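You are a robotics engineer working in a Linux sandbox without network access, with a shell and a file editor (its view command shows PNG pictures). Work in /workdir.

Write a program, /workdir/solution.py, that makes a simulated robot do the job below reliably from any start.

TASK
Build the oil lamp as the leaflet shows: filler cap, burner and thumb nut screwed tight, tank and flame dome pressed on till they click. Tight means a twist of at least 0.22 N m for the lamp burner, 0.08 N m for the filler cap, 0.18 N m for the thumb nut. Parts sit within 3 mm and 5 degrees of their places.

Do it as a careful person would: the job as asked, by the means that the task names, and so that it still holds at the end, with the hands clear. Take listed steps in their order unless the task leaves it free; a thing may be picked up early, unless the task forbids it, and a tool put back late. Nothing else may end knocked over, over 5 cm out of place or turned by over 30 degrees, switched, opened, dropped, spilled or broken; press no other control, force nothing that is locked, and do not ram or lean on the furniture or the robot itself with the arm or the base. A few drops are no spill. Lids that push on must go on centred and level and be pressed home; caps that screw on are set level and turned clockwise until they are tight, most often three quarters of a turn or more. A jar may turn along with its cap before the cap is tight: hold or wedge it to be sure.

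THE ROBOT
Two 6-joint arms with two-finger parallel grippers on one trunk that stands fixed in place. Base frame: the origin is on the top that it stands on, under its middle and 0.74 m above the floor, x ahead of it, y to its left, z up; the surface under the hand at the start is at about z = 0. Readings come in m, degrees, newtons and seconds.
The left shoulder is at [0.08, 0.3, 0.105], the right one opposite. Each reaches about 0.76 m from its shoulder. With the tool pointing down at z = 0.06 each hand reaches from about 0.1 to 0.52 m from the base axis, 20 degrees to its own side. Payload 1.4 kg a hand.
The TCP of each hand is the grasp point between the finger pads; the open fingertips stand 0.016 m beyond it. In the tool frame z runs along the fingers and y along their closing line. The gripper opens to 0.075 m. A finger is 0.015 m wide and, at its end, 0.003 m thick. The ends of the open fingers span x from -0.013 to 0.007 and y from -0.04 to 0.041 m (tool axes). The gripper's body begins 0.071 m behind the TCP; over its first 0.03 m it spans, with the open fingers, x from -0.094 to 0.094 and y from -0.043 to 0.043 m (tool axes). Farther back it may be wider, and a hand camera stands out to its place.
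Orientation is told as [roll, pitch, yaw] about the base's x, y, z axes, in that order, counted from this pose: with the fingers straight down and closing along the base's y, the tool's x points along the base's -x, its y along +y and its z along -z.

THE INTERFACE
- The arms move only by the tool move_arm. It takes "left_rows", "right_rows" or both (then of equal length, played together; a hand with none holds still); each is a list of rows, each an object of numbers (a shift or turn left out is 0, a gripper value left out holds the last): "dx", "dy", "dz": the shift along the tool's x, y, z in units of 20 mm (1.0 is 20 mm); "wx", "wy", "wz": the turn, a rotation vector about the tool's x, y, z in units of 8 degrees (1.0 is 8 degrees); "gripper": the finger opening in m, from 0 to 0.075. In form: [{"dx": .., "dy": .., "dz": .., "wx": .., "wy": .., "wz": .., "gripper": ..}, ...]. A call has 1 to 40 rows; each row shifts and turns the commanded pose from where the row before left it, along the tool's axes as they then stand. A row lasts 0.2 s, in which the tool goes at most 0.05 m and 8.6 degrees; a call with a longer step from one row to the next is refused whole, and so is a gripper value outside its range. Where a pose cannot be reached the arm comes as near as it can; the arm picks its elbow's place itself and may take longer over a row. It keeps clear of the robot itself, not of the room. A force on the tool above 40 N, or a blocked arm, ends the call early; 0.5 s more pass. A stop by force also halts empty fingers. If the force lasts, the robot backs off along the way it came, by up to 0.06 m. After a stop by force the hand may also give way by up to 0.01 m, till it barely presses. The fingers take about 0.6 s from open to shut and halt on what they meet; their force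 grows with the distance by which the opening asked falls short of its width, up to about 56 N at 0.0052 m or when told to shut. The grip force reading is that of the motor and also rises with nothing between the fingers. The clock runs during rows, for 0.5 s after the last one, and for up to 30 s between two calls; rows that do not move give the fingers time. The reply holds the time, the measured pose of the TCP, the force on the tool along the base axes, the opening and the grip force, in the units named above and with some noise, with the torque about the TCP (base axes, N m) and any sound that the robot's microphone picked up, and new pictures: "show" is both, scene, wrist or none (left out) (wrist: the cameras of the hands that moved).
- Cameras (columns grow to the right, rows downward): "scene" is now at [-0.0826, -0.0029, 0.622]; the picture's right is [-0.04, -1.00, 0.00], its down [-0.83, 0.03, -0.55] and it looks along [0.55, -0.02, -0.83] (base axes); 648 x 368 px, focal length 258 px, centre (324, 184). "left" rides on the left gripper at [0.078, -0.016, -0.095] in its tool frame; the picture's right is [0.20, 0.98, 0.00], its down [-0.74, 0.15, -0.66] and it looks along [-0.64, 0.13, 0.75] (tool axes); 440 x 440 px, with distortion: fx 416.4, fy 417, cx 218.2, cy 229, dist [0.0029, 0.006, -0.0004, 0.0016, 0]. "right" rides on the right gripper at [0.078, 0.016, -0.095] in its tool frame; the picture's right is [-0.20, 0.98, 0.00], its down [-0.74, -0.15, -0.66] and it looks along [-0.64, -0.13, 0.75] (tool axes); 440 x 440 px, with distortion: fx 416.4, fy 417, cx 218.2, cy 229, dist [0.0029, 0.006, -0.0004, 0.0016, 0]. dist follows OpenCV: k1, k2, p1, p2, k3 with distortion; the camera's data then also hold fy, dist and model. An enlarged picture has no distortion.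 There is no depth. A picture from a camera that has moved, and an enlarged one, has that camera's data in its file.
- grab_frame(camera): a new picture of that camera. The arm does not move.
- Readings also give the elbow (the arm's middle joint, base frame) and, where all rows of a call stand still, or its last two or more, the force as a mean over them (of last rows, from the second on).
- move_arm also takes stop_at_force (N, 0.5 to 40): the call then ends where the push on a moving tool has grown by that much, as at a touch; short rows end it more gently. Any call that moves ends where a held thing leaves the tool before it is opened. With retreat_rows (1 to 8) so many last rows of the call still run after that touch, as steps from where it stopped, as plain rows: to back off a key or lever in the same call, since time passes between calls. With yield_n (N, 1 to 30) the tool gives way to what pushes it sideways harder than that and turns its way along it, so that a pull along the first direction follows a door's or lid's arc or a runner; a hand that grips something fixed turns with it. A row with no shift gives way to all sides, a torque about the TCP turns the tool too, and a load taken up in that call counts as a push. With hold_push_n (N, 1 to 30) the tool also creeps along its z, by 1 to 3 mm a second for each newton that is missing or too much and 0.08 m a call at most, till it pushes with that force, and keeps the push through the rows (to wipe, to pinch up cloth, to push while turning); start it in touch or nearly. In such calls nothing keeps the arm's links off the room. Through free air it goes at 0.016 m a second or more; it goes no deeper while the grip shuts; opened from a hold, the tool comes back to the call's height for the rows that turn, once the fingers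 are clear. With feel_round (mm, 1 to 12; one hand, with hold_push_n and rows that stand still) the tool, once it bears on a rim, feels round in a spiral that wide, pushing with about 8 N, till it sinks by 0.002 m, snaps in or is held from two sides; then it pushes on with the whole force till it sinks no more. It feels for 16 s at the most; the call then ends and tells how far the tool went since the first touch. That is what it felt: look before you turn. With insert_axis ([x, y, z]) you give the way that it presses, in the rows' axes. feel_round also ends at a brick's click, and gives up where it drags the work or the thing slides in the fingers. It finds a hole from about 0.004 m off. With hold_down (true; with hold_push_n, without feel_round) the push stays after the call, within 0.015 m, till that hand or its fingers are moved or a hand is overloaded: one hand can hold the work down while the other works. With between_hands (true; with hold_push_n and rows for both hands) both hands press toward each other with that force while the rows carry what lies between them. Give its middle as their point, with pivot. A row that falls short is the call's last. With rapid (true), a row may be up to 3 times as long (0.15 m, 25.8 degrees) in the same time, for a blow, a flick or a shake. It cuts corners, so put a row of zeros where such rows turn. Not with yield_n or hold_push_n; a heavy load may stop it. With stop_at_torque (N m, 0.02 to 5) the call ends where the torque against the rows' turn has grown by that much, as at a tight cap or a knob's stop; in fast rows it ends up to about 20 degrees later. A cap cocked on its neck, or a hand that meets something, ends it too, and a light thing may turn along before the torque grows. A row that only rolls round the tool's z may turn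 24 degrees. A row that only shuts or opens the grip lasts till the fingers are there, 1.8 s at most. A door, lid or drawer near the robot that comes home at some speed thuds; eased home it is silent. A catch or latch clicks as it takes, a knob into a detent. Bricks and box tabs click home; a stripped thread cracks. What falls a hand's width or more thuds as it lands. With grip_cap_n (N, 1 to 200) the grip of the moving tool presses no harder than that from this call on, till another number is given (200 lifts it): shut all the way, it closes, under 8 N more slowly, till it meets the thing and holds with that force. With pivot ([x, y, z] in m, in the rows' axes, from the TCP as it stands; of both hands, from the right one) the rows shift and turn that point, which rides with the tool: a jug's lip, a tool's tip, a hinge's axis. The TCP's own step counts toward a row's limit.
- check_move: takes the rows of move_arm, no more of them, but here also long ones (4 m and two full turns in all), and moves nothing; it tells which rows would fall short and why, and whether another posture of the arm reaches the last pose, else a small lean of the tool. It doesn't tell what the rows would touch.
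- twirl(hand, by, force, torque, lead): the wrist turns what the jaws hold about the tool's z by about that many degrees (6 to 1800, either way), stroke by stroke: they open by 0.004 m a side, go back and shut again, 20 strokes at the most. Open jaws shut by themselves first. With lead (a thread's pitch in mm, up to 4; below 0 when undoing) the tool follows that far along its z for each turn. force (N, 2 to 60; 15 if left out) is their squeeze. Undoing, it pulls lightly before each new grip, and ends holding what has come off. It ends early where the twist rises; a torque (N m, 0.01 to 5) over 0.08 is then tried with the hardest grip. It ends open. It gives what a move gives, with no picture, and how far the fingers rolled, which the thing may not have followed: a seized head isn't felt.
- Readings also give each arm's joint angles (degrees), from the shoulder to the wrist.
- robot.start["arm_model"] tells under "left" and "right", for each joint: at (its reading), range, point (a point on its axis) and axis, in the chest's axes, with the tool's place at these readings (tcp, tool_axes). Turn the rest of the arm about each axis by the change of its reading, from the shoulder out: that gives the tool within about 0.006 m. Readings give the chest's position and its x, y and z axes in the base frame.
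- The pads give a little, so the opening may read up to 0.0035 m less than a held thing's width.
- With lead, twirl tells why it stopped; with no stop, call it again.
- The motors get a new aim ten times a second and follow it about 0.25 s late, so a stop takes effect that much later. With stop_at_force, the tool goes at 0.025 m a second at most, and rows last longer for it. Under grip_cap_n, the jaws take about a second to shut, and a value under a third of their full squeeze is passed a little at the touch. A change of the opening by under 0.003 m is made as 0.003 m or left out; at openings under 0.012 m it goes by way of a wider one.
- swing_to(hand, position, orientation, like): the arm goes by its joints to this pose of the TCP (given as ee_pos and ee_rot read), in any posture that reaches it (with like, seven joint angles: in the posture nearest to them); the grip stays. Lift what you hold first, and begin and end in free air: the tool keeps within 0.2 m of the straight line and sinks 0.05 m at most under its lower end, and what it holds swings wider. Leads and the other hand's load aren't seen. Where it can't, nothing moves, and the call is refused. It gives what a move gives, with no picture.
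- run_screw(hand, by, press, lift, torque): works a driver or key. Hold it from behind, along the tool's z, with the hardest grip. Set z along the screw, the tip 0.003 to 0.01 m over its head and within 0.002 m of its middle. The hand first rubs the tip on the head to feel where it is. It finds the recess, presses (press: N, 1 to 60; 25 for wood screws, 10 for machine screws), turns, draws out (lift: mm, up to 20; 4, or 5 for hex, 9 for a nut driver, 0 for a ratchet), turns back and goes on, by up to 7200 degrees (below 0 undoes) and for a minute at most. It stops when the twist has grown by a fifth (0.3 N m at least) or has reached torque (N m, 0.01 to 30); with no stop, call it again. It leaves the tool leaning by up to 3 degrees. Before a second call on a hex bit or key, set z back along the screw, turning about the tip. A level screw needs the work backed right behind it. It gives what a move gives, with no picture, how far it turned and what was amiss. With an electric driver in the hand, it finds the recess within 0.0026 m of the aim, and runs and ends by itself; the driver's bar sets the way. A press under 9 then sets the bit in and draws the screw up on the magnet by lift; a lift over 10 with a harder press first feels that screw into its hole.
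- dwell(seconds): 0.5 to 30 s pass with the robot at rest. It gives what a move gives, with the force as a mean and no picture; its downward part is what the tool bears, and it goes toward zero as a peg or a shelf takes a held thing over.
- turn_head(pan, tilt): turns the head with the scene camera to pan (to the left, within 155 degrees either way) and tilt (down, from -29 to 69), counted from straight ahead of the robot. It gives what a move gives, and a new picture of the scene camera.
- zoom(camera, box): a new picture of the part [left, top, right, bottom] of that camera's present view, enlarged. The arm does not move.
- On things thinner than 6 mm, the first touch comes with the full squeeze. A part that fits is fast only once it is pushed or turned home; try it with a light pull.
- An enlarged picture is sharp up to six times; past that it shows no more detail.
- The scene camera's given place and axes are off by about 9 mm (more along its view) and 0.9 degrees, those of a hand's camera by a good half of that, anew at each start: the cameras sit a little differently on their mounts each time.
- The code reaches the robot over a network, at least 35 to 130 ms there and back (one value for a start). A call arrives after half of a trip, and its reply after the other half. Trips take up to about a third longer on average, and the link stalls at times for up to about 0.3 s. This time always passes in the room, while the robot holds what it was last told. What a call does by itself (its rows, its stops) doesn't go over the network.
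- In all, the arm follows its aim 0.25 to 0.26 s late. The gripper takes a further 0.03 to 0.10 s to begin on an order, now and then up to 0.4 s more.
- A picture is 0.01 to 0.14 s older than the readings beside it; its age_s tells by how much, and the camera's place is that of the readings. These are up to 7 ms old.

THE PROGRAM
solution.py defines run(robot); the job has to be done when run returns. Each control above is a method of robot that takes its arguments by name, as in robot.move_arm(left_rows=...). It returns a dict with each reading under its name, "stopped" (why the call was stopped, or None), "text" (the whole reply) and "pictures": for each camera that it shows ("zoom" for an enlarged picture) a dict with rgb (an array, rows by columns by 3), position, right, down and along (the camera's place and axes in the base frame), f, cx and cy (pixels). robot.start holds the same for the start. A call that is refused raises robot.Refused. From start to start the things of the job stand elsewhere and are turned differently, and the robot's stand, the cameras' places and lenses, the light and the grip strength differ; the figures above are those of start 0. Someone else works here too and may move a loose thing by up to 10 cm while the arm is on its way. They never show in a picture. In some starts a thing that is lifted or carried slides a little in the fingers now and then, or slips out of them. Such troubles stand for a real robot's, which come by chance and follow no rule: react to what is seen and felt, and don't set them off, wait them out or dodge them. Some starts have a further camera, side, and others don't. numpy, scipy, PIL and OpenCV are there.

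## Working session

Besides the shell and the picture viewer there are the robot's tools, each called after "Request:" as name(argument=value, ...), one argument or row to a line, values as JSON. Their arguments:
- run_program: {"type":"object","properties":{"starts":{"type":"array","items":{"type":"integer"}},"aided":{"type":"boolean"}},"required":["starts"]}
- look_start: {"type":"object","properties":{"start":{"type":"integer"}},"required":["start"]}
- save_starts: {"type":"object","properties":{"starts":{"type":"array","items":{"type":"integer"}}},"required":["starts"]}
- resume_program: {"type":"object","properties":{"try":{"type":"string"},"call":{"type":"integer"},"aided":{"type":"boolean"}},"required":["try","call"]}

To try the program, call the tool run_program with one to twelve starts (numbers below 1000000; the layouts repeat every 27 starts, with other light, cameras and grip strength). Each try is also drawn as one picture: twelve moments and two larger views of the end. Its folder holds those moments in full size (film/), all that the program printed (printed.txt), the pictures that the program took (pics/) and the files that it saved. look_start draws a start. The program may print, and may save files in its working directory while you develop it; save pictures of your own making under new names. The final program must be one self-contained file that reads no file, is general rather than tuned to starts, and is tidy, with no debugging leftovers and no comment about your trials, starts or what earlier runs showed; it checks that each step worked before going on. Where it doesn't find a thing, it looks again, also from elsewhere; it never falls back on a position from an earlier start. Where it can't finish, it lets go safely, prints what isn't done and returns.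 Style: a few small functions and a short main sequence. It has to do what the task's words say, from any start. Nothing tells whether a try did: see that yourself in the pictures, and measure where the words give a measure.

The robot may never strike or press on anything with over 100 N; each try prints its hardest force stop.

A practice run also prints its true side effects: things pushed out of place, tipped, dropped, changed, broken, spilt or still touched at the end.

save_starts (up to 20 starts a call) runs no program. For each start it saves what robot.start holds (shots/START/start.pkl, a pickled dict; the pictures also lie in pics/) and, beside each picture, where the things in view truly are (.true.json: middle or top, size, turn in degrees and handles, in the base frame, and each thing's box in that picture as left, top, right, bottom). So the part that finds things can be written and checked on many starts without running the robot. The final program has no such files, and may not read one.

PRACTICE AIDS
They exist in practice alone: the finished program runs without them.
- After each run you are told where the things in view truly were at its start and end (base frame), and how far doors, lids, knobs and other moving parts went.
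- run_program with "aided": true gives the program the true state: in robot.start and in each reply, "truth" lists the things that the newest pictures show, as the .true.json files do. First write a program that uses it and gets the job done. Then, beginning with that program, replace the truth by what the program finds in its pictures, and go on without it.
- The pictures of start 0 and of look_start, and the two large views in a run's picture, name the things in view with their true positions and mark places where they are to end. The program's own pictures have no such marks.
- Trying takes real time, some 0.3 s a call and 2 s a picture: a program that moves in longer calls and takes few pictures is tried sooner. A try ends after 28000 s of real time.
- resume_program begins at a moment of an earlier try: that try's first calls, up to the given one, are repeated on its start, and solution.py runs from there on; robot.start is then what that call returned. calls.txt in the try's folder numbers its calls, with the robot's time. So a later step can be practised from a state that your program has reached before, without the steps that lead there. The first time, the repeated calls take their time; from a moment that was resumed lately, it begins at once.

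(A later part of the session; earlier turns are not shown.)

Request:
run_program(
  starts=[100,101,102,103,104,105,106,107,108,109,110,111],
)

```text
start 100: the program ran to its end; ended at 980 s after 651 calls; force stops 0; side effects: none; picture: runs/036_start100/film.png
truly, at the start (base frame, m): lamp stand middle [0.225, -0.005, 0.106], turned 164.0 degrees; cork washer middle [0.404, 0.239, 0.016], turned -93.0 degrees; lamp wick middle [0.405, 0.295, 0.06], turned -90.0 degrees; chimney collar middle [0.247, -0.343, 0.01], turned 66.0 degrees; glass chimney middle [0.428, -0.36, 0.08], turned -93.0 degrees; tin reflector middle [0.38, 0.384, 0.028], turned 176.0 degrees; oil tank middle [0.52, 0.169, 0.033], turned -76.0 degrees; lamp burner middle [0.375, -0.026, 0.022], turned 110.0 degrees; flame dome middle [0.466, -0.026, 0.02], turned 107.0 degrees; filler cap middle [0.152, -0.164, 0.008], turned -130.0 degrees; thumb nut middle [0.452, -0.146, 0.007], turned 134.0 degrees; leaflet middle [0.61, -0.153, 0.133], turned -88.0 degrees
truly, at the end (base frame, m): lamp stand middle [0.209, -0.007, 0.106], turned -132.0 degrees; cork washer middle [0.197, 0.025, 0.062], turned 26.0 degrees; lamp wick middle [0.197, 0.025, 0.066], turned -107.0 degrees; chimney collar middle [0.247, -0.343, 0.01], turned 66.0 degrees; glass chimney middle [0.428, -0.36, 0.08], turned -93.0 degrees; tin reflector middle [0.38, 0.384, 0.028], turned 176.0 degrees; oil tank middle [0.185, 0.014, 0.043], turned -132.0 degrees; lamp burner middle [0.196, 0.026, 0.086], turned 101.0 degrees; flame dome middle [0.466, -0.026, 0.02], turned 107.0 degrees; filler cap middle [0.154, -0.02, 0.068], turned -47.0 degrees; thumb nut middle [0.452, -0.146, 0.007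], turned 134.0 degrees
no free way for the left arm
no free way for the left arm
no free way for the left arm
no free way for the left arm
no free way for the left arm
no free way for the left arm
no free way for the left arm
no free way for the left arm
no free way for the left arm
no free way for the left arm
no free way for the left arm
no free way for the left arm
no free way for the left arm
no free way for the left arm
no free way for the left arm
no free way for the left arm
no free way for the left arm
no free way for the left arm
no free way for the left arm
no free way for the left arm
no free way for the left arm
not done: collar, dome, reflector, nut, chimney

start 101: the program ran to its end; ended at 1456 s after 921 calls; force stops 0; side effects: none; picture: runs/036_start101/film.png
truly, at the start (base frame, m): lamp stand middle [0.35, -0.086, 0.106], turned -64.0 degrees; cork washer middle [0.405, 0.175, 0.02], turned -90.0 degrees; lamp wick middle [0.405, 0.245, 0.06], turned -90.0 degrees; chimney collar middle [0.356, -0.257, 0.01], turned 13.0 degrees; glass chimney middle [0.165, -0.223, 0.08], turned 78.0 degrees; tin reflector middle [0.408, 0.347, 0.023], turned 176.0 degrees; oil tank middle [0.247, 0.214, 0.033], turned -172.0 degrees; lamp burner middle [0.521, 0.017, 0.022], turned 137.0 degrees; flame dome middle [0.449, -0.305, 0.02], turned 39.0 degrees; thumb nut middle [0.36, -0.437, 0.007], turned 168.0 degrees; leaflet middle [0.611, -0.265, 0.133], turned -95.0 degrees
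truly, at the end (base frame, m): lamp stand middle [0.28, -0.025, 0.106], turned -111.0 degrees; cork washer middle [0.256, 0.002, 0.062], turned -116.0 degrees; lamp wick middle [0.257, 0.001, 0.066], turned -113.0 degrees; chimney collar middle [0.257, 0.0, 0.092], turned 75.0 degrees; glass chimney middle [0.258, -0.001, 0.166], turned 109.0 degrees; tin reflector middle [0.328, -0.028, 0.147], turned -112.0 degrees; oil tank middle [0.251, -0.014, 0.043], turned -111.0 degrees; lamp burner middle [0.257, 0.001, 0.086], turned 118.0 degrees; flame dome middle [0.257, 0.001, 0.108], turned 56.0 degrees; filler cap middle [0.234, -0.057, 0.068], turned 84.0 degrees; thumb nut middle [0.342, -0.033, 0.207], turned -99.0 degrees
the lamp is built

start 102: the program ran to its end; ended at 1755 s after 1091 calls; force stops 0; side effects: none; picture: runs/036_start102/film.png
truly, at the start (base frame, m): lamp stand middle [0.258, 0.085, 0.106], turned -91.0 degrees; cork washer middle [0.405, 0.225, 0.02], turned -90.0 degrees; lamp wick middle [0.405, 0.295, 0.06], turned -90.0 degrees; chimney collar middle [0.222, -0.075, 0.01], turned -89.0 degrees; glass chimney middle [0.357, -0.341, 0.08], turned 173.0 degrees; tin reflector middle [0.414, 0.067, 0.016], turned 124.0 degrees; oil tank middle [0.289, 0.351, 0.033], turned -74.0 degrees; lamp burner middle [0.503, -0.098, 0.022], turned -76.0 degrees; flame dome middle [0.393, -0.053, 0.02], turned -30.0 degrees; filler cap middle [0.142, -0.248, 0.008], turned 144.0 degrees; thumb nut middle [0.508, -0.325, 0.007], turned -13.0 degrees; leaflet middle [0.656, -0.101, 0.133], turned -86.0 degrees
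truly, at the end (base frame, m): lamp stand middle [0.249, 0.014, 0.106], turned -119.0 degrees; cork washer middle [0.229, 0.044, 0.062], turned -124.0 degrees; lamp wick middle [0.23, 0.042, 0.066], turned -164.0 degrees; chimney collar middle [0.228, 0.043, 0.092], turned 20.0 degrees; glass chimney middle [0.229, 0.045, 0.166], turned -158.0 degrees; tin reflector middle [0.297, 0.005, 0.147], turned -119.0 degrees; oil tank middle [0.222, 0.029, 0.043], turned -120.0 degrees; lamp burner middle [0.229, 0.043, 0.086], turned -44.0 degrees; flame dome middle [0.229, 0.043, 0.108], turned 21.0 degrees; filler cap middle [0.199, -0.011, 0.068], turned -25.0 degrees; thumb nut middle [0.31, -0.002, 0.207], turned 36.0 degrees
the right arm was stopped: out of reach
the left arm was stopped: stopped in row 2 (left hand): the force on the tool changed by as much as was asked; the commanded pose now lies on the row's line, as far along as the tool got
the left arm was stopped: stopped in row 3 (left hand): the force on the tool changed by as much as was asked; the commanded pose now lies on the row's line, as far along as the tool got
the lamp is built

start 103: the program ran to its end; ended at 1712 s after 1099 calls; force stops 0; side effects: none; picture: runs/036_start103/film.png
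truly, at the start (base frame, m): lamp stand middle [0.361, 0.034, 0.106], turned -90.0 degrees; cork washer middle [0.404, 0.247, 0.01], turned -85.0 degrees; lamp wick middle [0.405, 0.295, 0.06], turned -90.0 degrees; chimney collar middle [0.468, -0.241, 0.01], turned -84.0 degrees; glass chimney middle [0.289, -0.201, 0.08], turned 120.0 degrees; tin reflector middle [0.379, 0.444, 0.016], turned 109.0 degrees; oil tank middle [0.165, 0.087, 0.033], turned -174.0 degrees; lamp burner middle [0.385, -0.12, 0.022], turned 63.0 degrees; flame dome middle [0.252, -0.095, 0.02], turned -158.0 degrees; filler cap middle [0.135, -0.273, 0.008], turned 13.0 degrees; thumb nut middle [0.395, -0.411, 0.007], turned 54.0 degrees; leaflet middle [0.654, -0.19, 0.133], turned -86.0 degrees
truly, at the end (base frame, m): lamp stand middle [0.271, 0.033, 0.106], turned -110.0 degrees; cork washer middle [0.246, 0.058, 0.062], turned -108.0 degrees; lamp wick middle [0.248, 0.058, 0.066], turned -106.0 degrees; chimney collar middle [0.247, 0.057, 0.092], turned 50.0 degrees; glass chimney middle [0.247, 0.057, 0.166], turned 136.0 degrees; tin reflector middle [0.32, 0.031, 0.147], turned -110.0 degrees; oil tank middle [0.242, 0.043, 0.043], turned -110.0 degrees; lamp burner middle [0.247, 0.058, 0.086], turned 137.0 degrees; flame dome middle [0.247, 0.058, 0.108], turned -162.0 degrees; filler cap middle [0.226, 0.0, 0.068], turned -151.0 degrees; thumb nut middle [0.334, 0.027, 0.207], turned 167.0 degrees
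the collar is not where it was
the lamp is built

start 104: the simulator could not run this start; take another

start 105: the program ran to its end; ended at 1634 s after 950 calls; force stops 0; side effects: none; picture: runs/036_start105/film.png
truly, at the start (base frame, m): lamp stand middle [0.277, 0.041, 0.106], turned -161.0 degrees; cork washer middle [0.405, 0.225, 0.02], turned -90.0 degrees; lamp wick middle [0.405, 0.295, 0.06], turned -90.0 degrees; chimney collar middle [0.17, -0.307, 0.01], turned -144.0 degrees; glass chimney middle [0.478, -0.238, 0.08], turned 118.0 degrees; tin reflector middle [0.478, 0.333, 0.016], turned 72.0 degrees; oil tank middle [0.245, 0.329, 0.033], turned 54.0 degrees; lamp burner middle [0.376, -0.443, 0.022], turned -43.0 degrees; flame dome middle [0.198, -0.157, 0.02], turned 27.0 degrees; filler cap middle [0.242, -0.269, 0.008], turned -171.0 degrees; thumb nut middle [0.446, 0.084, 0.007], turned -66.0 degrees; leaflet middle [0.655, -0.182, 0.133], turned -93.0 degrees
truly, at the end (base frame, m): lamp stand middle [0.269, -0.006, 0.106], turned -123.0 degrees; cork washer middle [0.252, 0.025, 0.062], turned -163.0 degrees; lamp wick middle [0.253, 0.023, 0.066], turned -175.0 degrees; chimney collar middle [0.253, 0.025, 0.092], turned 69.0 degrees; glass chimney middle [0.255, 0.026, 0.166], turned 157.0 degrees; tin reflector middle [0.317, -0.019, 0.147], turned -124.0 degrees; oil tank middle [0.243, 0.011, 0.043], turned -124.0 degrees; lamp burner middle [0.252, 0.024, 0.086], turned -161.0 degrees; flame dome middle [0.252, 0.024, 0.108], turned 18.0 degrees; filler cap middle [0.218, -0.027, 0.068], turned -94.0 degrees; thumb nut middle [0.329, -0.026, 0.207], turned -126.0 degrees
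the left arm was stopped: stopped in row 9 (left hand): the held thing left the tool; the commanded pose is now the measured one
the lamp is built

start 106: the program ran to its end; ended at 2036 s after 1188 calls; force stops 0; side effects: none; picture: runs/036_start106/film.png
truly, at the start (base frame, m): lamp stand middle [0.353, -0.29, 0.106], turned -58.0 degrees; cork washer middle [0.403, -0.062, 0.016], turned -87.0 degrees; lamp wick middle [0.405, -0.005, 0.06], turned -90.0 degrees; chimney collar middle [0.085, -0.457, 0.01], turned 21.0 degrees; glass chimney middle [0.38, -0.681, 0.08], turned -1.0 degrees; tin reflector middle [0.455, 0.128, 0.016], turned -163.0 degrees; oil tank middle [0.133, -0.034, 0.033], turned 176.0 degrees; lamp burner middle [0.321, -0.545, 0.022], turned -134.0 degrees; flame dome middle [0.295, -0.633, 0.02], turned 155.0 degrees; filler cap middle [0.514, -0.61, 0.008], turned 64.0 degrees; thumb nut middle [0.271, -0.107, 0.007], turned -118.0 degrees
truly, at the end (base frame, m): lamp stand middle [0.211, -0.025, 0.106], turned -116.0 degrees; cork washer middle [0.191, 0.002, 0.062], turned -97.0 degrees; chimney collar middle [0.19, 0.002, 0.092], turned -160.0 degrees; glass chimney middle [0.191, 0.003, 0.166], turned 72.0 degrees; tin reflector middle [0.26, -0.031, 0.147], turned -116.0 degrees; oil tank middle [0.183, -0.012, 0.043], turned -117.0 degrees; lamp burner middle [0.19, 0.003, 0.086], turned -60.0 degrees; flame dome middle [0.19, 0.003, 0.108], turned -129.0 degrees; filler cap middle [0.163, -0.053, 0.068], turned -167.0 degrees; thumb nut middle [0.273, -0.038, 0.207], turned -109.0 degrees
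the tank is not where it was
the left arm was stopped: stopped in row 3 (left hand): the force on the tool changed by as much as was asked; the commanded pose now lies on the row's line, as far along as the tool got
the lamp is built

start 107: the program ran to its end; ended at 1577 s after 970 calls; force stops 0; side effects: none; picture: runs/036_start107/film.png
truly, at the start (base frame, m): lamp stand middle [0.315, -0.025, 0.106], turned -11.0 degrees; cork washer middle [0.355, 0.175, 0.02], turned -90.0 degrees; lamp wick middle [0.355, 0.245, 0.06], turned -90.0 degrees; chimney collar middle [0.281, -0.338, 0.01], turned 172.0 degrees; glass chimney middle [0.426, -0.425, 0.08], turned 3.0 degrees; tin reflector middle [0.463, 0.371, 0.016], turned -93.0 degrees; oil tank middle [0.134, 0.092, 0.033], turned -158.0 degrees; lamp burner middle [0.241, -0.204, 0.022], turned -63.0 degrees; flame dome middle [0.35, -0.396, 0.02], turned 96.0 degrees; thumb nut middle [0.497, 0.081, 0.007], turned -149.0 degrees; leaflet middle [0.591, -0.168, 0.133], turned -91.0 degrees
truly, at the end (base frame, m): lamp stand middle [0.288, -0.029, 0.106], turned -107.0 degrees; cork washer middle [0.264, -0.006, 0.062], turned -112.0 degrees; chimney collar middle [0.263, -0.005, 0.092], turned -155.0 degrees; glass chimney middle [0.264, -0.004, 0.166], turned 41.0 degrees; tin reflector middle [0.337, -0.027, 0.147], turned -108.0 degrees; oil tank middle [0.258, -0.02, 0.043], turned -107.0 degrees; lamp burner middle [0.263, -0.004, 0.086], turned 55.0 degrees; flame dome middle [0.263, -0.004, 0.108], turned 126.0 degrees; filler cap middle [0.245, -0.064, 0.068], turned 0.0 degrees; thumb nut middle [0.351, -0.031, 0.207], turned -150.0 degrees
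the lamp is built

start 108: the program ran to its end; ended at 1663 s after 1038 calls; force stops 0; side effects: none; picture: runs/036_start108/film.png
truly, at the start (base frame, m): lamp stand middle [0.389, -0.005, 0.106], turned -11.0 degrees; cork washer middle [0.405, 0.225, 0.02], turned -90.0 degrees; lamp wick middle [0.405, 0.295, 0.06], turned -90.0 degrees; chimney collar middle [0.193, 0.055, 0.01], turned -116.0 degrees; glass chimney middle [0.216, -0.06, 0.08], turned 164.0 degrees; tin reflector middle [0.374, 0.407, 0.023], turned 147.0 degrees; oil tank middle [0.27, 0.184, 0.033], turned 6.0 degrees; lamp burner middle [0.249, -0.242, 0.022], turned -96.0 degrees; flame dome middle [0.455, -0.312, 0.02], turned -34.0 degrees; filler cap middle [0.434, -0.158, 0.008], turned 110.0 degrees; thumb nut middle [0.094, -0.18, 0.007], turned -178.0 degrees; leaflet middle [0.609, -0.151, 0.133], turned -90.0 degrees
truly, at the end (base frame, m): lamp stand middle [0.301, -0.02, 0.106], turned -110.0 degrees; cork washer middle [0.276, 0.006, 0.062], turned -115.0 degrees; lamp wick middle [0.279, 0.006, 0.066], turned 175.0 degrees; chimney collar middle [0.278, 0.006, 0.092], turned -111.0 degrees; glass chimney middle [0.278, 0.007, 0.166], turned -158.0 degrees; tin reflector middle [0.35, -0.021, 0.147], turned -111.0 degrees; oil tank middle [0.272, -0.009, 0.043], turned -110.0 degrees; lamp burner middle [0.278, 0.006, 0.086], turned 171.0 degrees; flame dome middle [0.278, 0.006, 0.108], turned -3.0 degrees; filler cap middle [0.256, -0.052, 0.068], turned 140.0 degrees; thumb nut middle [0.364, -0.026, 0.207], turned -122.0 degrees
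the burner is not where it was
the right arm was stopped: out of reach
no room to turn the nut
the lamp is built

start 109: the program ran to its end; ended at 1679 s after 1007 calls; force stops 0; side effects: none; picture: runs/036_start109/film.png
truly, at the start (base frame, m): lamp stand middle [0.329, 0.144, 0.106], turned -13.0 degrees; cork washer middle [0.405, 0.325, 0.02], turned -90.0 degrees; lamp wick middle [0.405, 0.395, 0.06], turned -90.0 degrees; chimney collar middle [0.145, -0.099, 0.01], turned 32.0 degrees; glass chimney middle [0.427, -0.177, 0.08], turned -145.0 degrees; oil tank middle [0.22, 0.34, 0.033], turned 53.0 degrees; lamp burner middle [0.402, -0.04, 0.022], turned 106.0 degrees; flame dome middle [0.374, -0.284, 0.02], turned 78.0 degrees; filler cap middle [0.317, -0.052, 0.008], turned 79.0 degrees; thumb nut middle [0.234, -0.178, 0.007], turned 35.0 degrees; leaflet middle [0.609, -0.153, 0.133], turned -91.0 degrees
truly, at the end (base frame, m): lamp stand middle [0.264, 0.022, 0.106], turned -110.0 degrees; cork washer middle [0.24, 0.048, 0.062], turned 68.0 degrees; lamp wick middle [0.241, 0.046, 0.066], turned 173.0 degrees; chimney collar middle [0.239, 0.046, 0.092], turned -47.0 degrees; glass chimney middle [0.24, 0.045, 0.166], turned -104.0 degrees; tin reflector middle [0.313, 0.02, 0.147], turned -111.0 degrees; oil tank middle [0.235, 0.032, 0.043], turned -111.0 degrees; lamp burner middle [0.24, 0.047, 0.086], turned 104.0 degrees; flame dome middle [0.24, 0.047, 0.108], turned 127.0 degrees; filler cap middle [0.219, -0.011, 0.068], turned 142.0 degrees; thumb nut middle [0.327, 0.016, 0.207], turned -49.0 degrees
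the reflector is not where it was
the left arm was stopped: leant on something
the lamp is built

start 110: the program ran to its end; ended at 2136 s after 1288 calls; force stops 0; side effects: none; picture: runs/036_start110/film.png
truly, at the start (base frame, m): lamp stand middle [0.365, -0.037, 0.106], turned -52.0 degrees; cork washer middle [0.269, 0.092, 0.02], turned -45.0 degrees; lamp wick middle [0.219, 0.141, 0.06], turned -45.0 degrees; chimney collar middle [0.354, -0.394, 0.01], turned 175.0 degrees; glass chimney middle [0.581, -0.312, 0.08], turned 38.0 degrees; tin reflector middle [0.036, 0.168, 0.022], turned 68.0 degrees; oil tank middle [0.145, -0.07, 0.033], turned -112.0 degrees; lamp burner middle [0.509, -0.165, 0.022], turned 37.0 degrees; flame dome middle [0.254, -0.14, 0.02], turned -83.0 degrees; filler cap middle [0.248, -0.223, 0.008], turned -128.0 degrees; thumb nut middle [0.545, -0.239, 0.007], turned -78.0 degrees; leaflet middle [0.642, 0.047, 0.133], turned -43.0 degrees
truly, at the end (base frame, m): lamp stand middle [0.286, -0.096, 0.106], turned -116.0 degrees; cork washer middle [0.266, -0.068, 0.062], turned -125.0 degrees; chimney collar middle [0.265, -0.067, 0.092], turned -173.0 degrees; glass chimney middle [0.265, -0.066, 0.166], turned 24.0 degrees; tin reflector middle [0.335, -0.102, 0.147], turned -116.0 degrees; oil tank middle [0.258, -0.082, 0.043], turned -116.0 degrees; lamp burner middle [0.265, -0.068, 0.086], turned 93.0 degrees; flame dome middle [0.265, -0.068, 0.108], turned -111.0 degrees; filler cap middle [0.238, -0.124, 0.068], turned 20.0 degrees; thumb nut middle [0.348, -0.108, 0.207], turned -23.0 degrees
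the tank is not where it was
the dome is not where it was
the right arm was stopped: stopped in row 4 (right hand): the force on the tool changed by as much as was asked; the commanded pose now lies on the row's line, as far along as the tool got
no free way for the left arm
the lamp is built

start 111: the program ran to its end; ended at 1754 s after 1070 calls; force stops 0; side effects: none; picture: runs/036_start111/film.png
truly, at the start (base frame, m): lamp stand middle [0.357, 0.254, 0.106], turned 114.0 degrees; cork washer middle [0.404, 0.442, 0.016], turned -88.0 degrees; chimney collar middle [0.267, -0.03, 0.01], turned -67.0 degrees; glass chimney middle [0.442, -0.1, 0.08], turned 166.0 degrees; oil tank middle [0.146, 0.455, 0.033], turned 170.0 degrees; lamp burner middle [0.336, 0.101, 0.022], turned 170.0 degrees; flame dome middle [0.304, -0.109, 0.02], turned 120.0 degrees; filler cap middle [0.383, 0.001, 0.008], turned -126.0 degrees; thumb nut middle [0.231, -0.185, 0.007], turned -46.0 degrees; leaflet middle [0.612, 0.079, 0.133], turned -89.0 degrees
truly, at the end (base frame, m): lamp stand middle [0.205, 0.019, 0.106], turned -122.0 degrees; cork washer middle [0.187, 0.05, 0.062], turned -137.0 degrees; chimney collar middle [0.187, 0.048, 0.092], turned 66.0 degrees; glass chimney middle [0.188, 0.048, 0.166], turned -157.0 degrees; tin reflector middle [0.253, 0.008, 0.147], turned -123.0 degrees; oil tank middle [0.178, 0.036, 0.043], turned -123.0 degrees; lamp burner middle [0.187, 0.049, 0.086], turned 148.0 degrees; flame dome middle [0.187, 0.049, 0.108], turned -151.0 degrees; filler cap middle [0.153, -0.003, 0.068], turned -79.0 degrees; thumb nut middle [0.265, 0.0, 0.207], turned -102.0 degrees
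the stand did not slide all the way
the stand is not where it was
the left hand has no proper grip
the lamp is built
```

```bash
cd /workdir/runs/036_start100; ls; tail -48 calls.txt | head -24 | tr '\n' ';'; echo; ls film | tr '\n' ' '; ls pics | grep png | sort -n | tail -5 | tr '\n' ' '; cat printed.txt | tail -4; for k in 101 102 103 105 106 107 108 109 110 111; do grep -i "hardest\|force" ../036_start$k/printed.txt | cut -c1-100 | head -2; done
```

```text
calls.txt
film
film.png
pics
printed.txt
solution.py
604 928.9 s move_arm;605 929.6 s move_arm;606 930.6 s move_arm;607 932.5 s move_arm;608 933.3 s move_arm;609 934.1 s move_arm;610 934.9 s move_arm;611 935.6 s move_arm;612 936.6 s move_arm;613 938.5 s move_arm;614 939.3 s move_arm;615 940.1 s move_arm;616 940.8 s move_arm;617 941.6 s move_arm;618 942.6 s move_arm;619 944.5 s move_arm;620 945.3 s move_arm;621 946.0 s move_arm;622 946.8 s move_arm;623 947.6 s move_arm;624 948.6 s move_arm;625 950.5 s move_arm;626 951.3 s move_arm;627 952.0 s move_arm;
00_0s.png 01_45s.png 02_82s.png 03_121s.png 04_177s.png 05_249s.png 06_308s.png 07_428s.png 08_595s.png 09_776s.png 10_862s.png 11_980s.png 566_zoom.png 570_zoom.png 571_zoom.png 576_zoom.png 577_zoom.png no free way for the left arm
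no free way for the left arm
no free way for the left arm
not done: collar, dome, reflector, nut, chimney
the left arm was stopped: stopped in row 2 (left hand): the force on the tool changed by as much as 
the left arm was stopped: stopped in row 3 (left hand): the force on the tool changed by as much as 
the left arm was stopped: stopped in row 3 (left hand): the force on the tool changed by as much as 
the right arm was stopped: stopped in row 4 (right hand): the force on the tool changed by as much a
```

View /workdir/runs/036_start100/film.png

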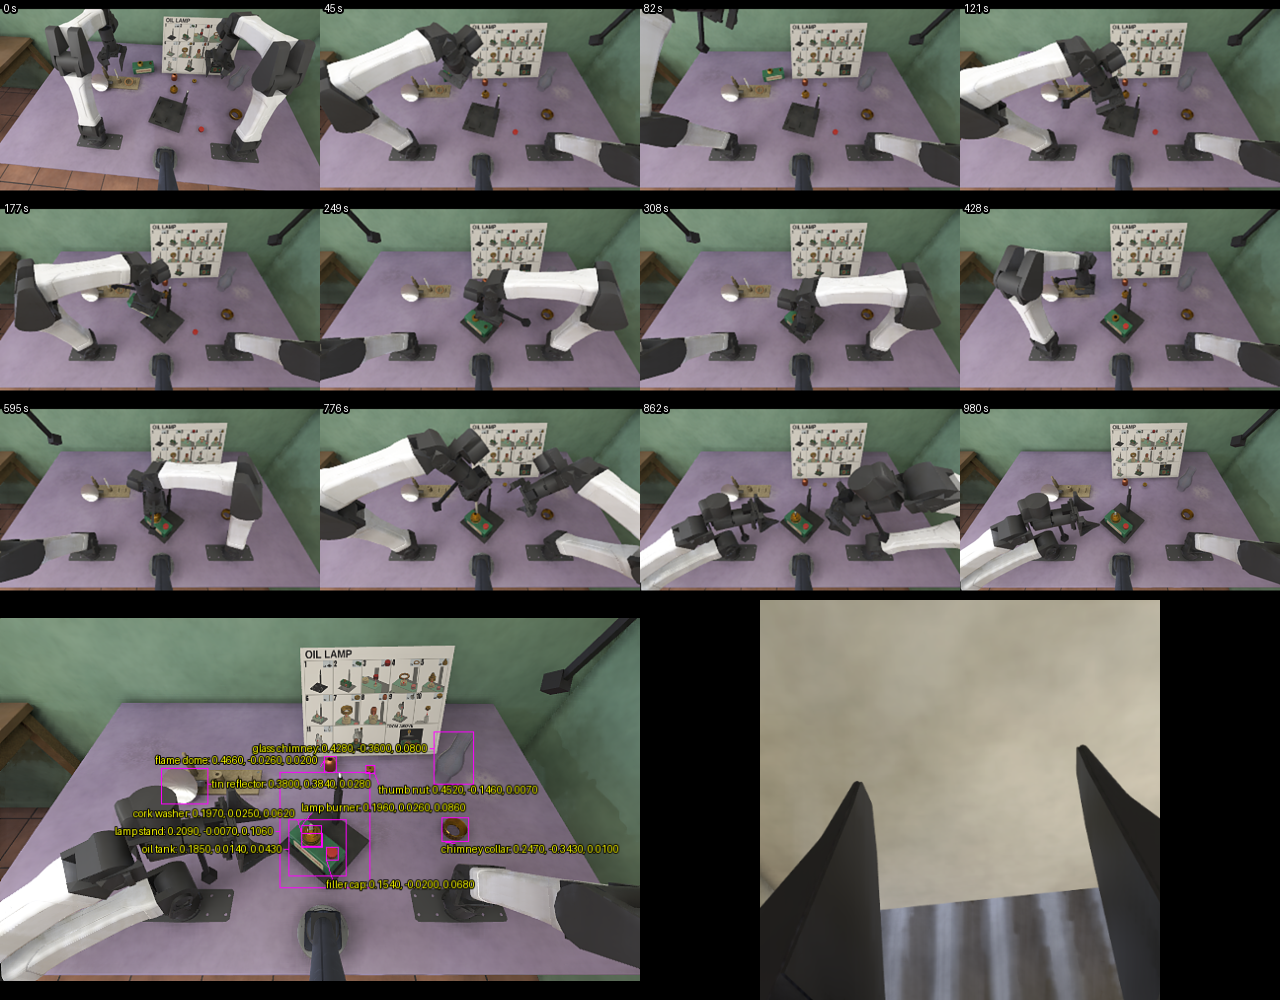

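```bash
cd /workdir; sed -n '/^class Router/,/def shortened/p' src/d_arm.py; sed -n '/^def base_of/,/^def weight_torques/p' src/a_geometry.py; grep -n -B1 -A8 "^LIMITS\|^SIDE" src/a_geometry.py | head -30; cat dev/fake.py | head -50; for n in 570 571 576 577; do cat runs/036_start100/pics/${n}_zoom.json; echo; done; sed -n '520,556p' runs/036_start100/calls.txt | tr '\n' ';'
```

```text
class Router:
    """Finds a way between two postures that keeps a margin, or less where the ends force it."""

    def __init__(self, room, start, goal, margin):
        self.room, self.ends, self.margin = room, np.array([start, goal]), margin
        self.tight = np.array([room.clearance(q) for q in self.ends]) - 2 * MM

    def reach(self, a, b):
        """The farthest posture on the straight way from a to b."""
        way, done, share = np.abs(b - a) @ LEVERS, 0.0, 0.0
        while done < 1:
            q = a + share * (b - a)
            needed = min(self.margin, np.min(self.tight + 0.15 * length((self.ends - q) * LEVERS)))
            spare = self.room.clearance(q) - needed
            if spare < 0:
                return a + done * (b - a)
            done, share = share, min(1.0, share + (spare + 0.008) / max(way, 1e-6))
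        return b

    def sample(self):
        """A posture near the straight way, drawn more or less toward the parked one."""
        q = self.ends[0] + RANDOM.random() * (self.ends[1] - self.ends[0])
        q = q + RANDOM.random() ** 2 * (PARKED - q) * (0, 1, 1, 1, 1, 0) + RANDOM.normal(0, (10, 8, 10, 15, 10, 20))
        return np.clip(q, LOWEST + 6, HIGHEST - 6)

    def way(self, attempts=400):
        start, goal = self.ends
        trees = [[[start]], [[goal]]]
        for attempt in range(attempts):
            self.margin *= 0.6 if attempt % 100 == 99 else 1
            target = self.sample() if attempt else goal
            for tree in trees if attempt % 2 == 0 else trees[::-1]:
                branch = min(tree, key=lambda branch: length((branch[-1] - target) * LEVERS))
                target = self.reach(branch[-1], target)
                tree.append(branch + [target])
            if trees[0][-1][-1] is trees[1][-1][-1]:
                return self.shortened(trees[0][-1] + trees[1][-1][-2::-1])
        return None

    def shortened(self, path):
def base_of(hand):
    return np.array([0.06, -0.3 * SIDE[hand], 0.105])


def chain(hand, q):
    """Pose of the TCP, and a point and the direction of each joint's axis."""
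    s = SIDE[hand]
    foot = shift(*base_of(hand)) @ turn(2, s * q[0])
    shoulder = foot @ shift(0.02) @ turn(1, q[1])
    elbow = shoulder @ shift(z=UPPER_ARM) @ turn(1, q[2] - 90)
    pitch = elbow @ shift(FOREARM[0], 0, FOREARM[1]) @ turn(1, q[3] - 90)
    roll = pitch @ shift(z=-WRIST) @ turn(0, -s * (q[4] - 90)) @ turn(2, -s * q[5]) @ DOWN
    points = np.array([T[:3, 3] for T in (foot, shoulder, elbow, pitch, roll, roll)])
    across = foot[:3, 1]
    axes = np.array([s * UP, across, across, across, -s * pitch[:3, 0], s * roll[:3, 2]])
    return roll @ shift(*HAND), points, axes


def tool_pose(hand, q):
    return chain(hand, q)[0]


def joints_for(hand, T):
    """Joint angles that give this pose of the TCP; NaN where it is out of reach."""
    s = SIDE[hand]
    wrist = T[:3, 3] - T[:3, :3] @ HAND - base_of(hand)
    azimuth = heading(wrist)
    M = turn(2, -azimuth) @ T @ DOWN
    pitch = np.arctan2(M[0, 2], M[2, 2])
    out = np.hypot(*wrist[:2]) - 0.02 + WRIST * np.sin(pitch)
    up = wrist[2] + WRIST * np.cos(pitch)
    fore = np.hypot(*FOREARM)
    cosine = (out ** 2 + up ** 2 - UPPER_ARM ** 2 - fore ** 2) / (2 * UPPER_ARM * fore)
    if abs(cosine) > 1:
        return np.full(6, np.nan)
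    bend = np.arccos(cosine)
    shoulder = np.arctan2(out, up) - np.arctan2(fore * np.sin(bend), UPPER_ARM + fore * cosine)
    elbow = bend + np.arctan2(FOREARM[1], FOREARM[0])
    return np.degrees([s * np.radians(azimuth), shoulder, elbow, pitch + np.pi - shoulder - elbow,
                       np.pi / 2 + s * np.arcsin(np.clip(M[1, 2], -1, 1)), -s * np.arctan2(M[1, 0], M[1, 1])])


def joint_room(q):
    """Degrees to the nearest end stop of a joint."""
    return np.nan_to_num(np.minimum(q - LOWEST, HIGHEST - q).min(), nan=-99.0)


def weight_torques(hand, q):
102-
103:SIDE = {"left": -1, "right": 1}
104-DOWN = np.diag([-1.0, 1.0, -1.0, 1.0])
105-LOWEST = np.array([-148.0, -88, 18, -88, 2, -118])
106-HIGHEST = np.array([173.0, 118, 175, 88, 178, 118])
107-UPPER_ARM, FOREARM, WRIST, HAND = 0.264, (0.245, 0.06), 0.074, (0.044, 0.0, 0.1663)
108-LINK_MASSES = np.array([1.24, 0.85, 0.46, 0.35, 0.51])
109-
110-
111-def base_of(hand):
"""kinematic stand-in robot with the true world given: checks the planning code only"""
from har import *
def make(start):
    import json
    p=pickle.load(open('/workdir/shots/%d/start.pkl'%start,'rb'))
    L=pickle.load(open('/workdir/runs/013_start%d/log.pkl'%start,'rb'));tr={t['name']:t for e in L[:2] for t in e['truth']}
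    class R:
        start=p
        check_move=lambda **k:{'text':''}
    shop=Shop(R);w=shop.world
    for n,th in shop.things.items():
        t=tr[TN[n]]
        X=shift(*t['centre'])@turn(2,t['yaw'])@turn(0,-t['tilt'])@turn(2,-46.6*(t['tilt']==90))@shift(*-th.mesh.centre) if n=='reflector' else shift(*t['centre'][:2],0 if n=='rack' else t['centre'][2]-t['size'][2]/2)@turn(2,t['yaw'])
        if n=='washer' and t['tilt']>5: X=shift(*t['centre'][:2],.018)
        w.put(th,X,doubt())
    for a in shop.arms: a.hand.q=PARKED.copy();a.grip=lambda *a:None
    shop.park=lambda *a:None
    shop.top.edges=np.array([(-.4,-.5),(1,.3)]);w.put(shop.top,np.eye(4),doubt(),shop.things['rack'])
    return shop
STARTS=(0,1,2,3,4,6,7,8,9,10,11,12)
def place(shop,spot=(.25,0,0)):
    w=shop.world;spot=np.array(spot);st=shop.things['stand'];w.put(st,shift(*spot)@turn(2,heading(spot-base_of('left'))-62),doubt())
def seat(shop,names):
    for n in names:
        t=shop.things[n];shop.world.put(t,shift(*np.multiply(STEPS[n].seat,MM)),doubt(),shop.host_of(t));t.mounted=True
if __name__=='__main__':
  for s in STARTS:
    shop=make(s);place(shop);seat(shop,list(STEPS)[:7]);th=shop.things['reflector'];t=time.time();W=takings(shop,th);t1=time.time()-t
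    o=[s,'roll %.0f'%np.degrees(np.arcsin(shop.world.pose(th)[2,0])),'sleeve',sum(w[2].grip.width>5 for w in W),'rim',sum(w[2].grip.width<5 for w in W),W and '%.1f %s %s'%(W[0][0],W[0][1].name,ch(W[0][2])),'%.1fs'%t1]
    t=time.time();a,c=plan_mount(shop,th);o+=['| direct',a and a.name+' '+ch(c),'%.1fs'%(time.time()-t)]
    t=time.time()
    try: X,a,c=find_laying(shop,th,W[:40]);o+=['| lay',X[:2,3]*1e3,a.name,ch(c)]
    except Trouble as e: o+=[e]
    print(*o,'%.1fs'%(time.time()-t))
{"position": [0.1305, 0.1338, 0.1861], "right": [0.9004, 0.4047, -0.1595], "down": [-0.0577, 0.4744, 0.8783], "along": [0.4312, -0.7818, 0.4506], "f": 458.7, "cx": 196.5, "cy": 251.5, "age_s": 0.105}
{"position": [0.0802, -0.1814, 0.1867], "right": [-0.8205, 0.5644, 0.0908], "down": [0.1746, 0.0963, 0.9799], "along": [0.5443, 0.8199, -0.1776], "f": 1205.0, "cx": 217.7, "cy": 390.4, "age_s": 0.118}
{"position": [0.1166, 0.1609, 0.0976], "right": [0.9026, 0.397, -0.166], "down": [-0.0582, 0.4949, 0.867], "along": [0.4264, -0.7729, 0.4698], "f": 621.3, "cx": 202.0, "cy": 341.0, "age_s": 0.114}
{"position": [0.0802, -0.1812, 0.1867], "right": [-0.8203, 0.5646, 0.091], "down": [0.1744, 0.0956, 0.98], "along": [0.5447, 0.8198, -0.1769], "f": 984.9, "cx": 215.8, "cy": 359.2, "age_s": 0.087}
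520 830.4 s move_arm;521 830.5 s zoom;522 830.8 s zoom;523 837.2 s move_arm;524 838.1 s move_arm;525 839.1 s move_arm;526 840.9 s move_arm;527 840.9 s zoom;528 841.2 s zoom;529 844.1 s move_arm;530 845.1 s move_arm;531 847.6 s move_arm;532 848.4 s move_arm;533 849.2 s move_arm;534 851.8 s move_arm;535 853.7 s move_arm;536 854.7 s move_arm;537 855.8 s move_arm;538 856.5 s move_arm;539 857.3 s move_arm;540 859.9 s move_arm;541 861.8 s move_arm;542 862.8 s move_arm;543 863.6 s move_arm;544 864.3 s move_arm;545 865.1 s move_arm;546 867.8 s move_arm;547 869.7 s move_arm;548 870.7 s move_arm;549 871.5 s move_arm;550 872.3 s move_arm;551 873.0 s move_arm;552 875.6 s move_arm;553 877.8 s move_arm;554 878.5 s move_arm;555 879.3 s move_arm;556 880.1 s move_arm;
```

```bash
cd /workdir; ls; ls runs | tail -15; cmp solution.py bak/solution_036.py && echo same; wc -l src/*.py
```

```text
bak
dev
pics
runs
shots
solution.py
src
start0
035_start81
035_start82
035_start83
035_start85
036_start100
036_start101
036_start102
036_start103
036_start105
036_start106
036_start107
036_start108
036_start109
036_start110
036_start111
same
   280 src/a_geometry.py
   179 src/b_things.py
   451 src/c_vision.py
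   279 src/d_arm.py
   395 src/e_shop.py
   459 src/f_job.py
   419 src/g_mount.py
  2462 total
```

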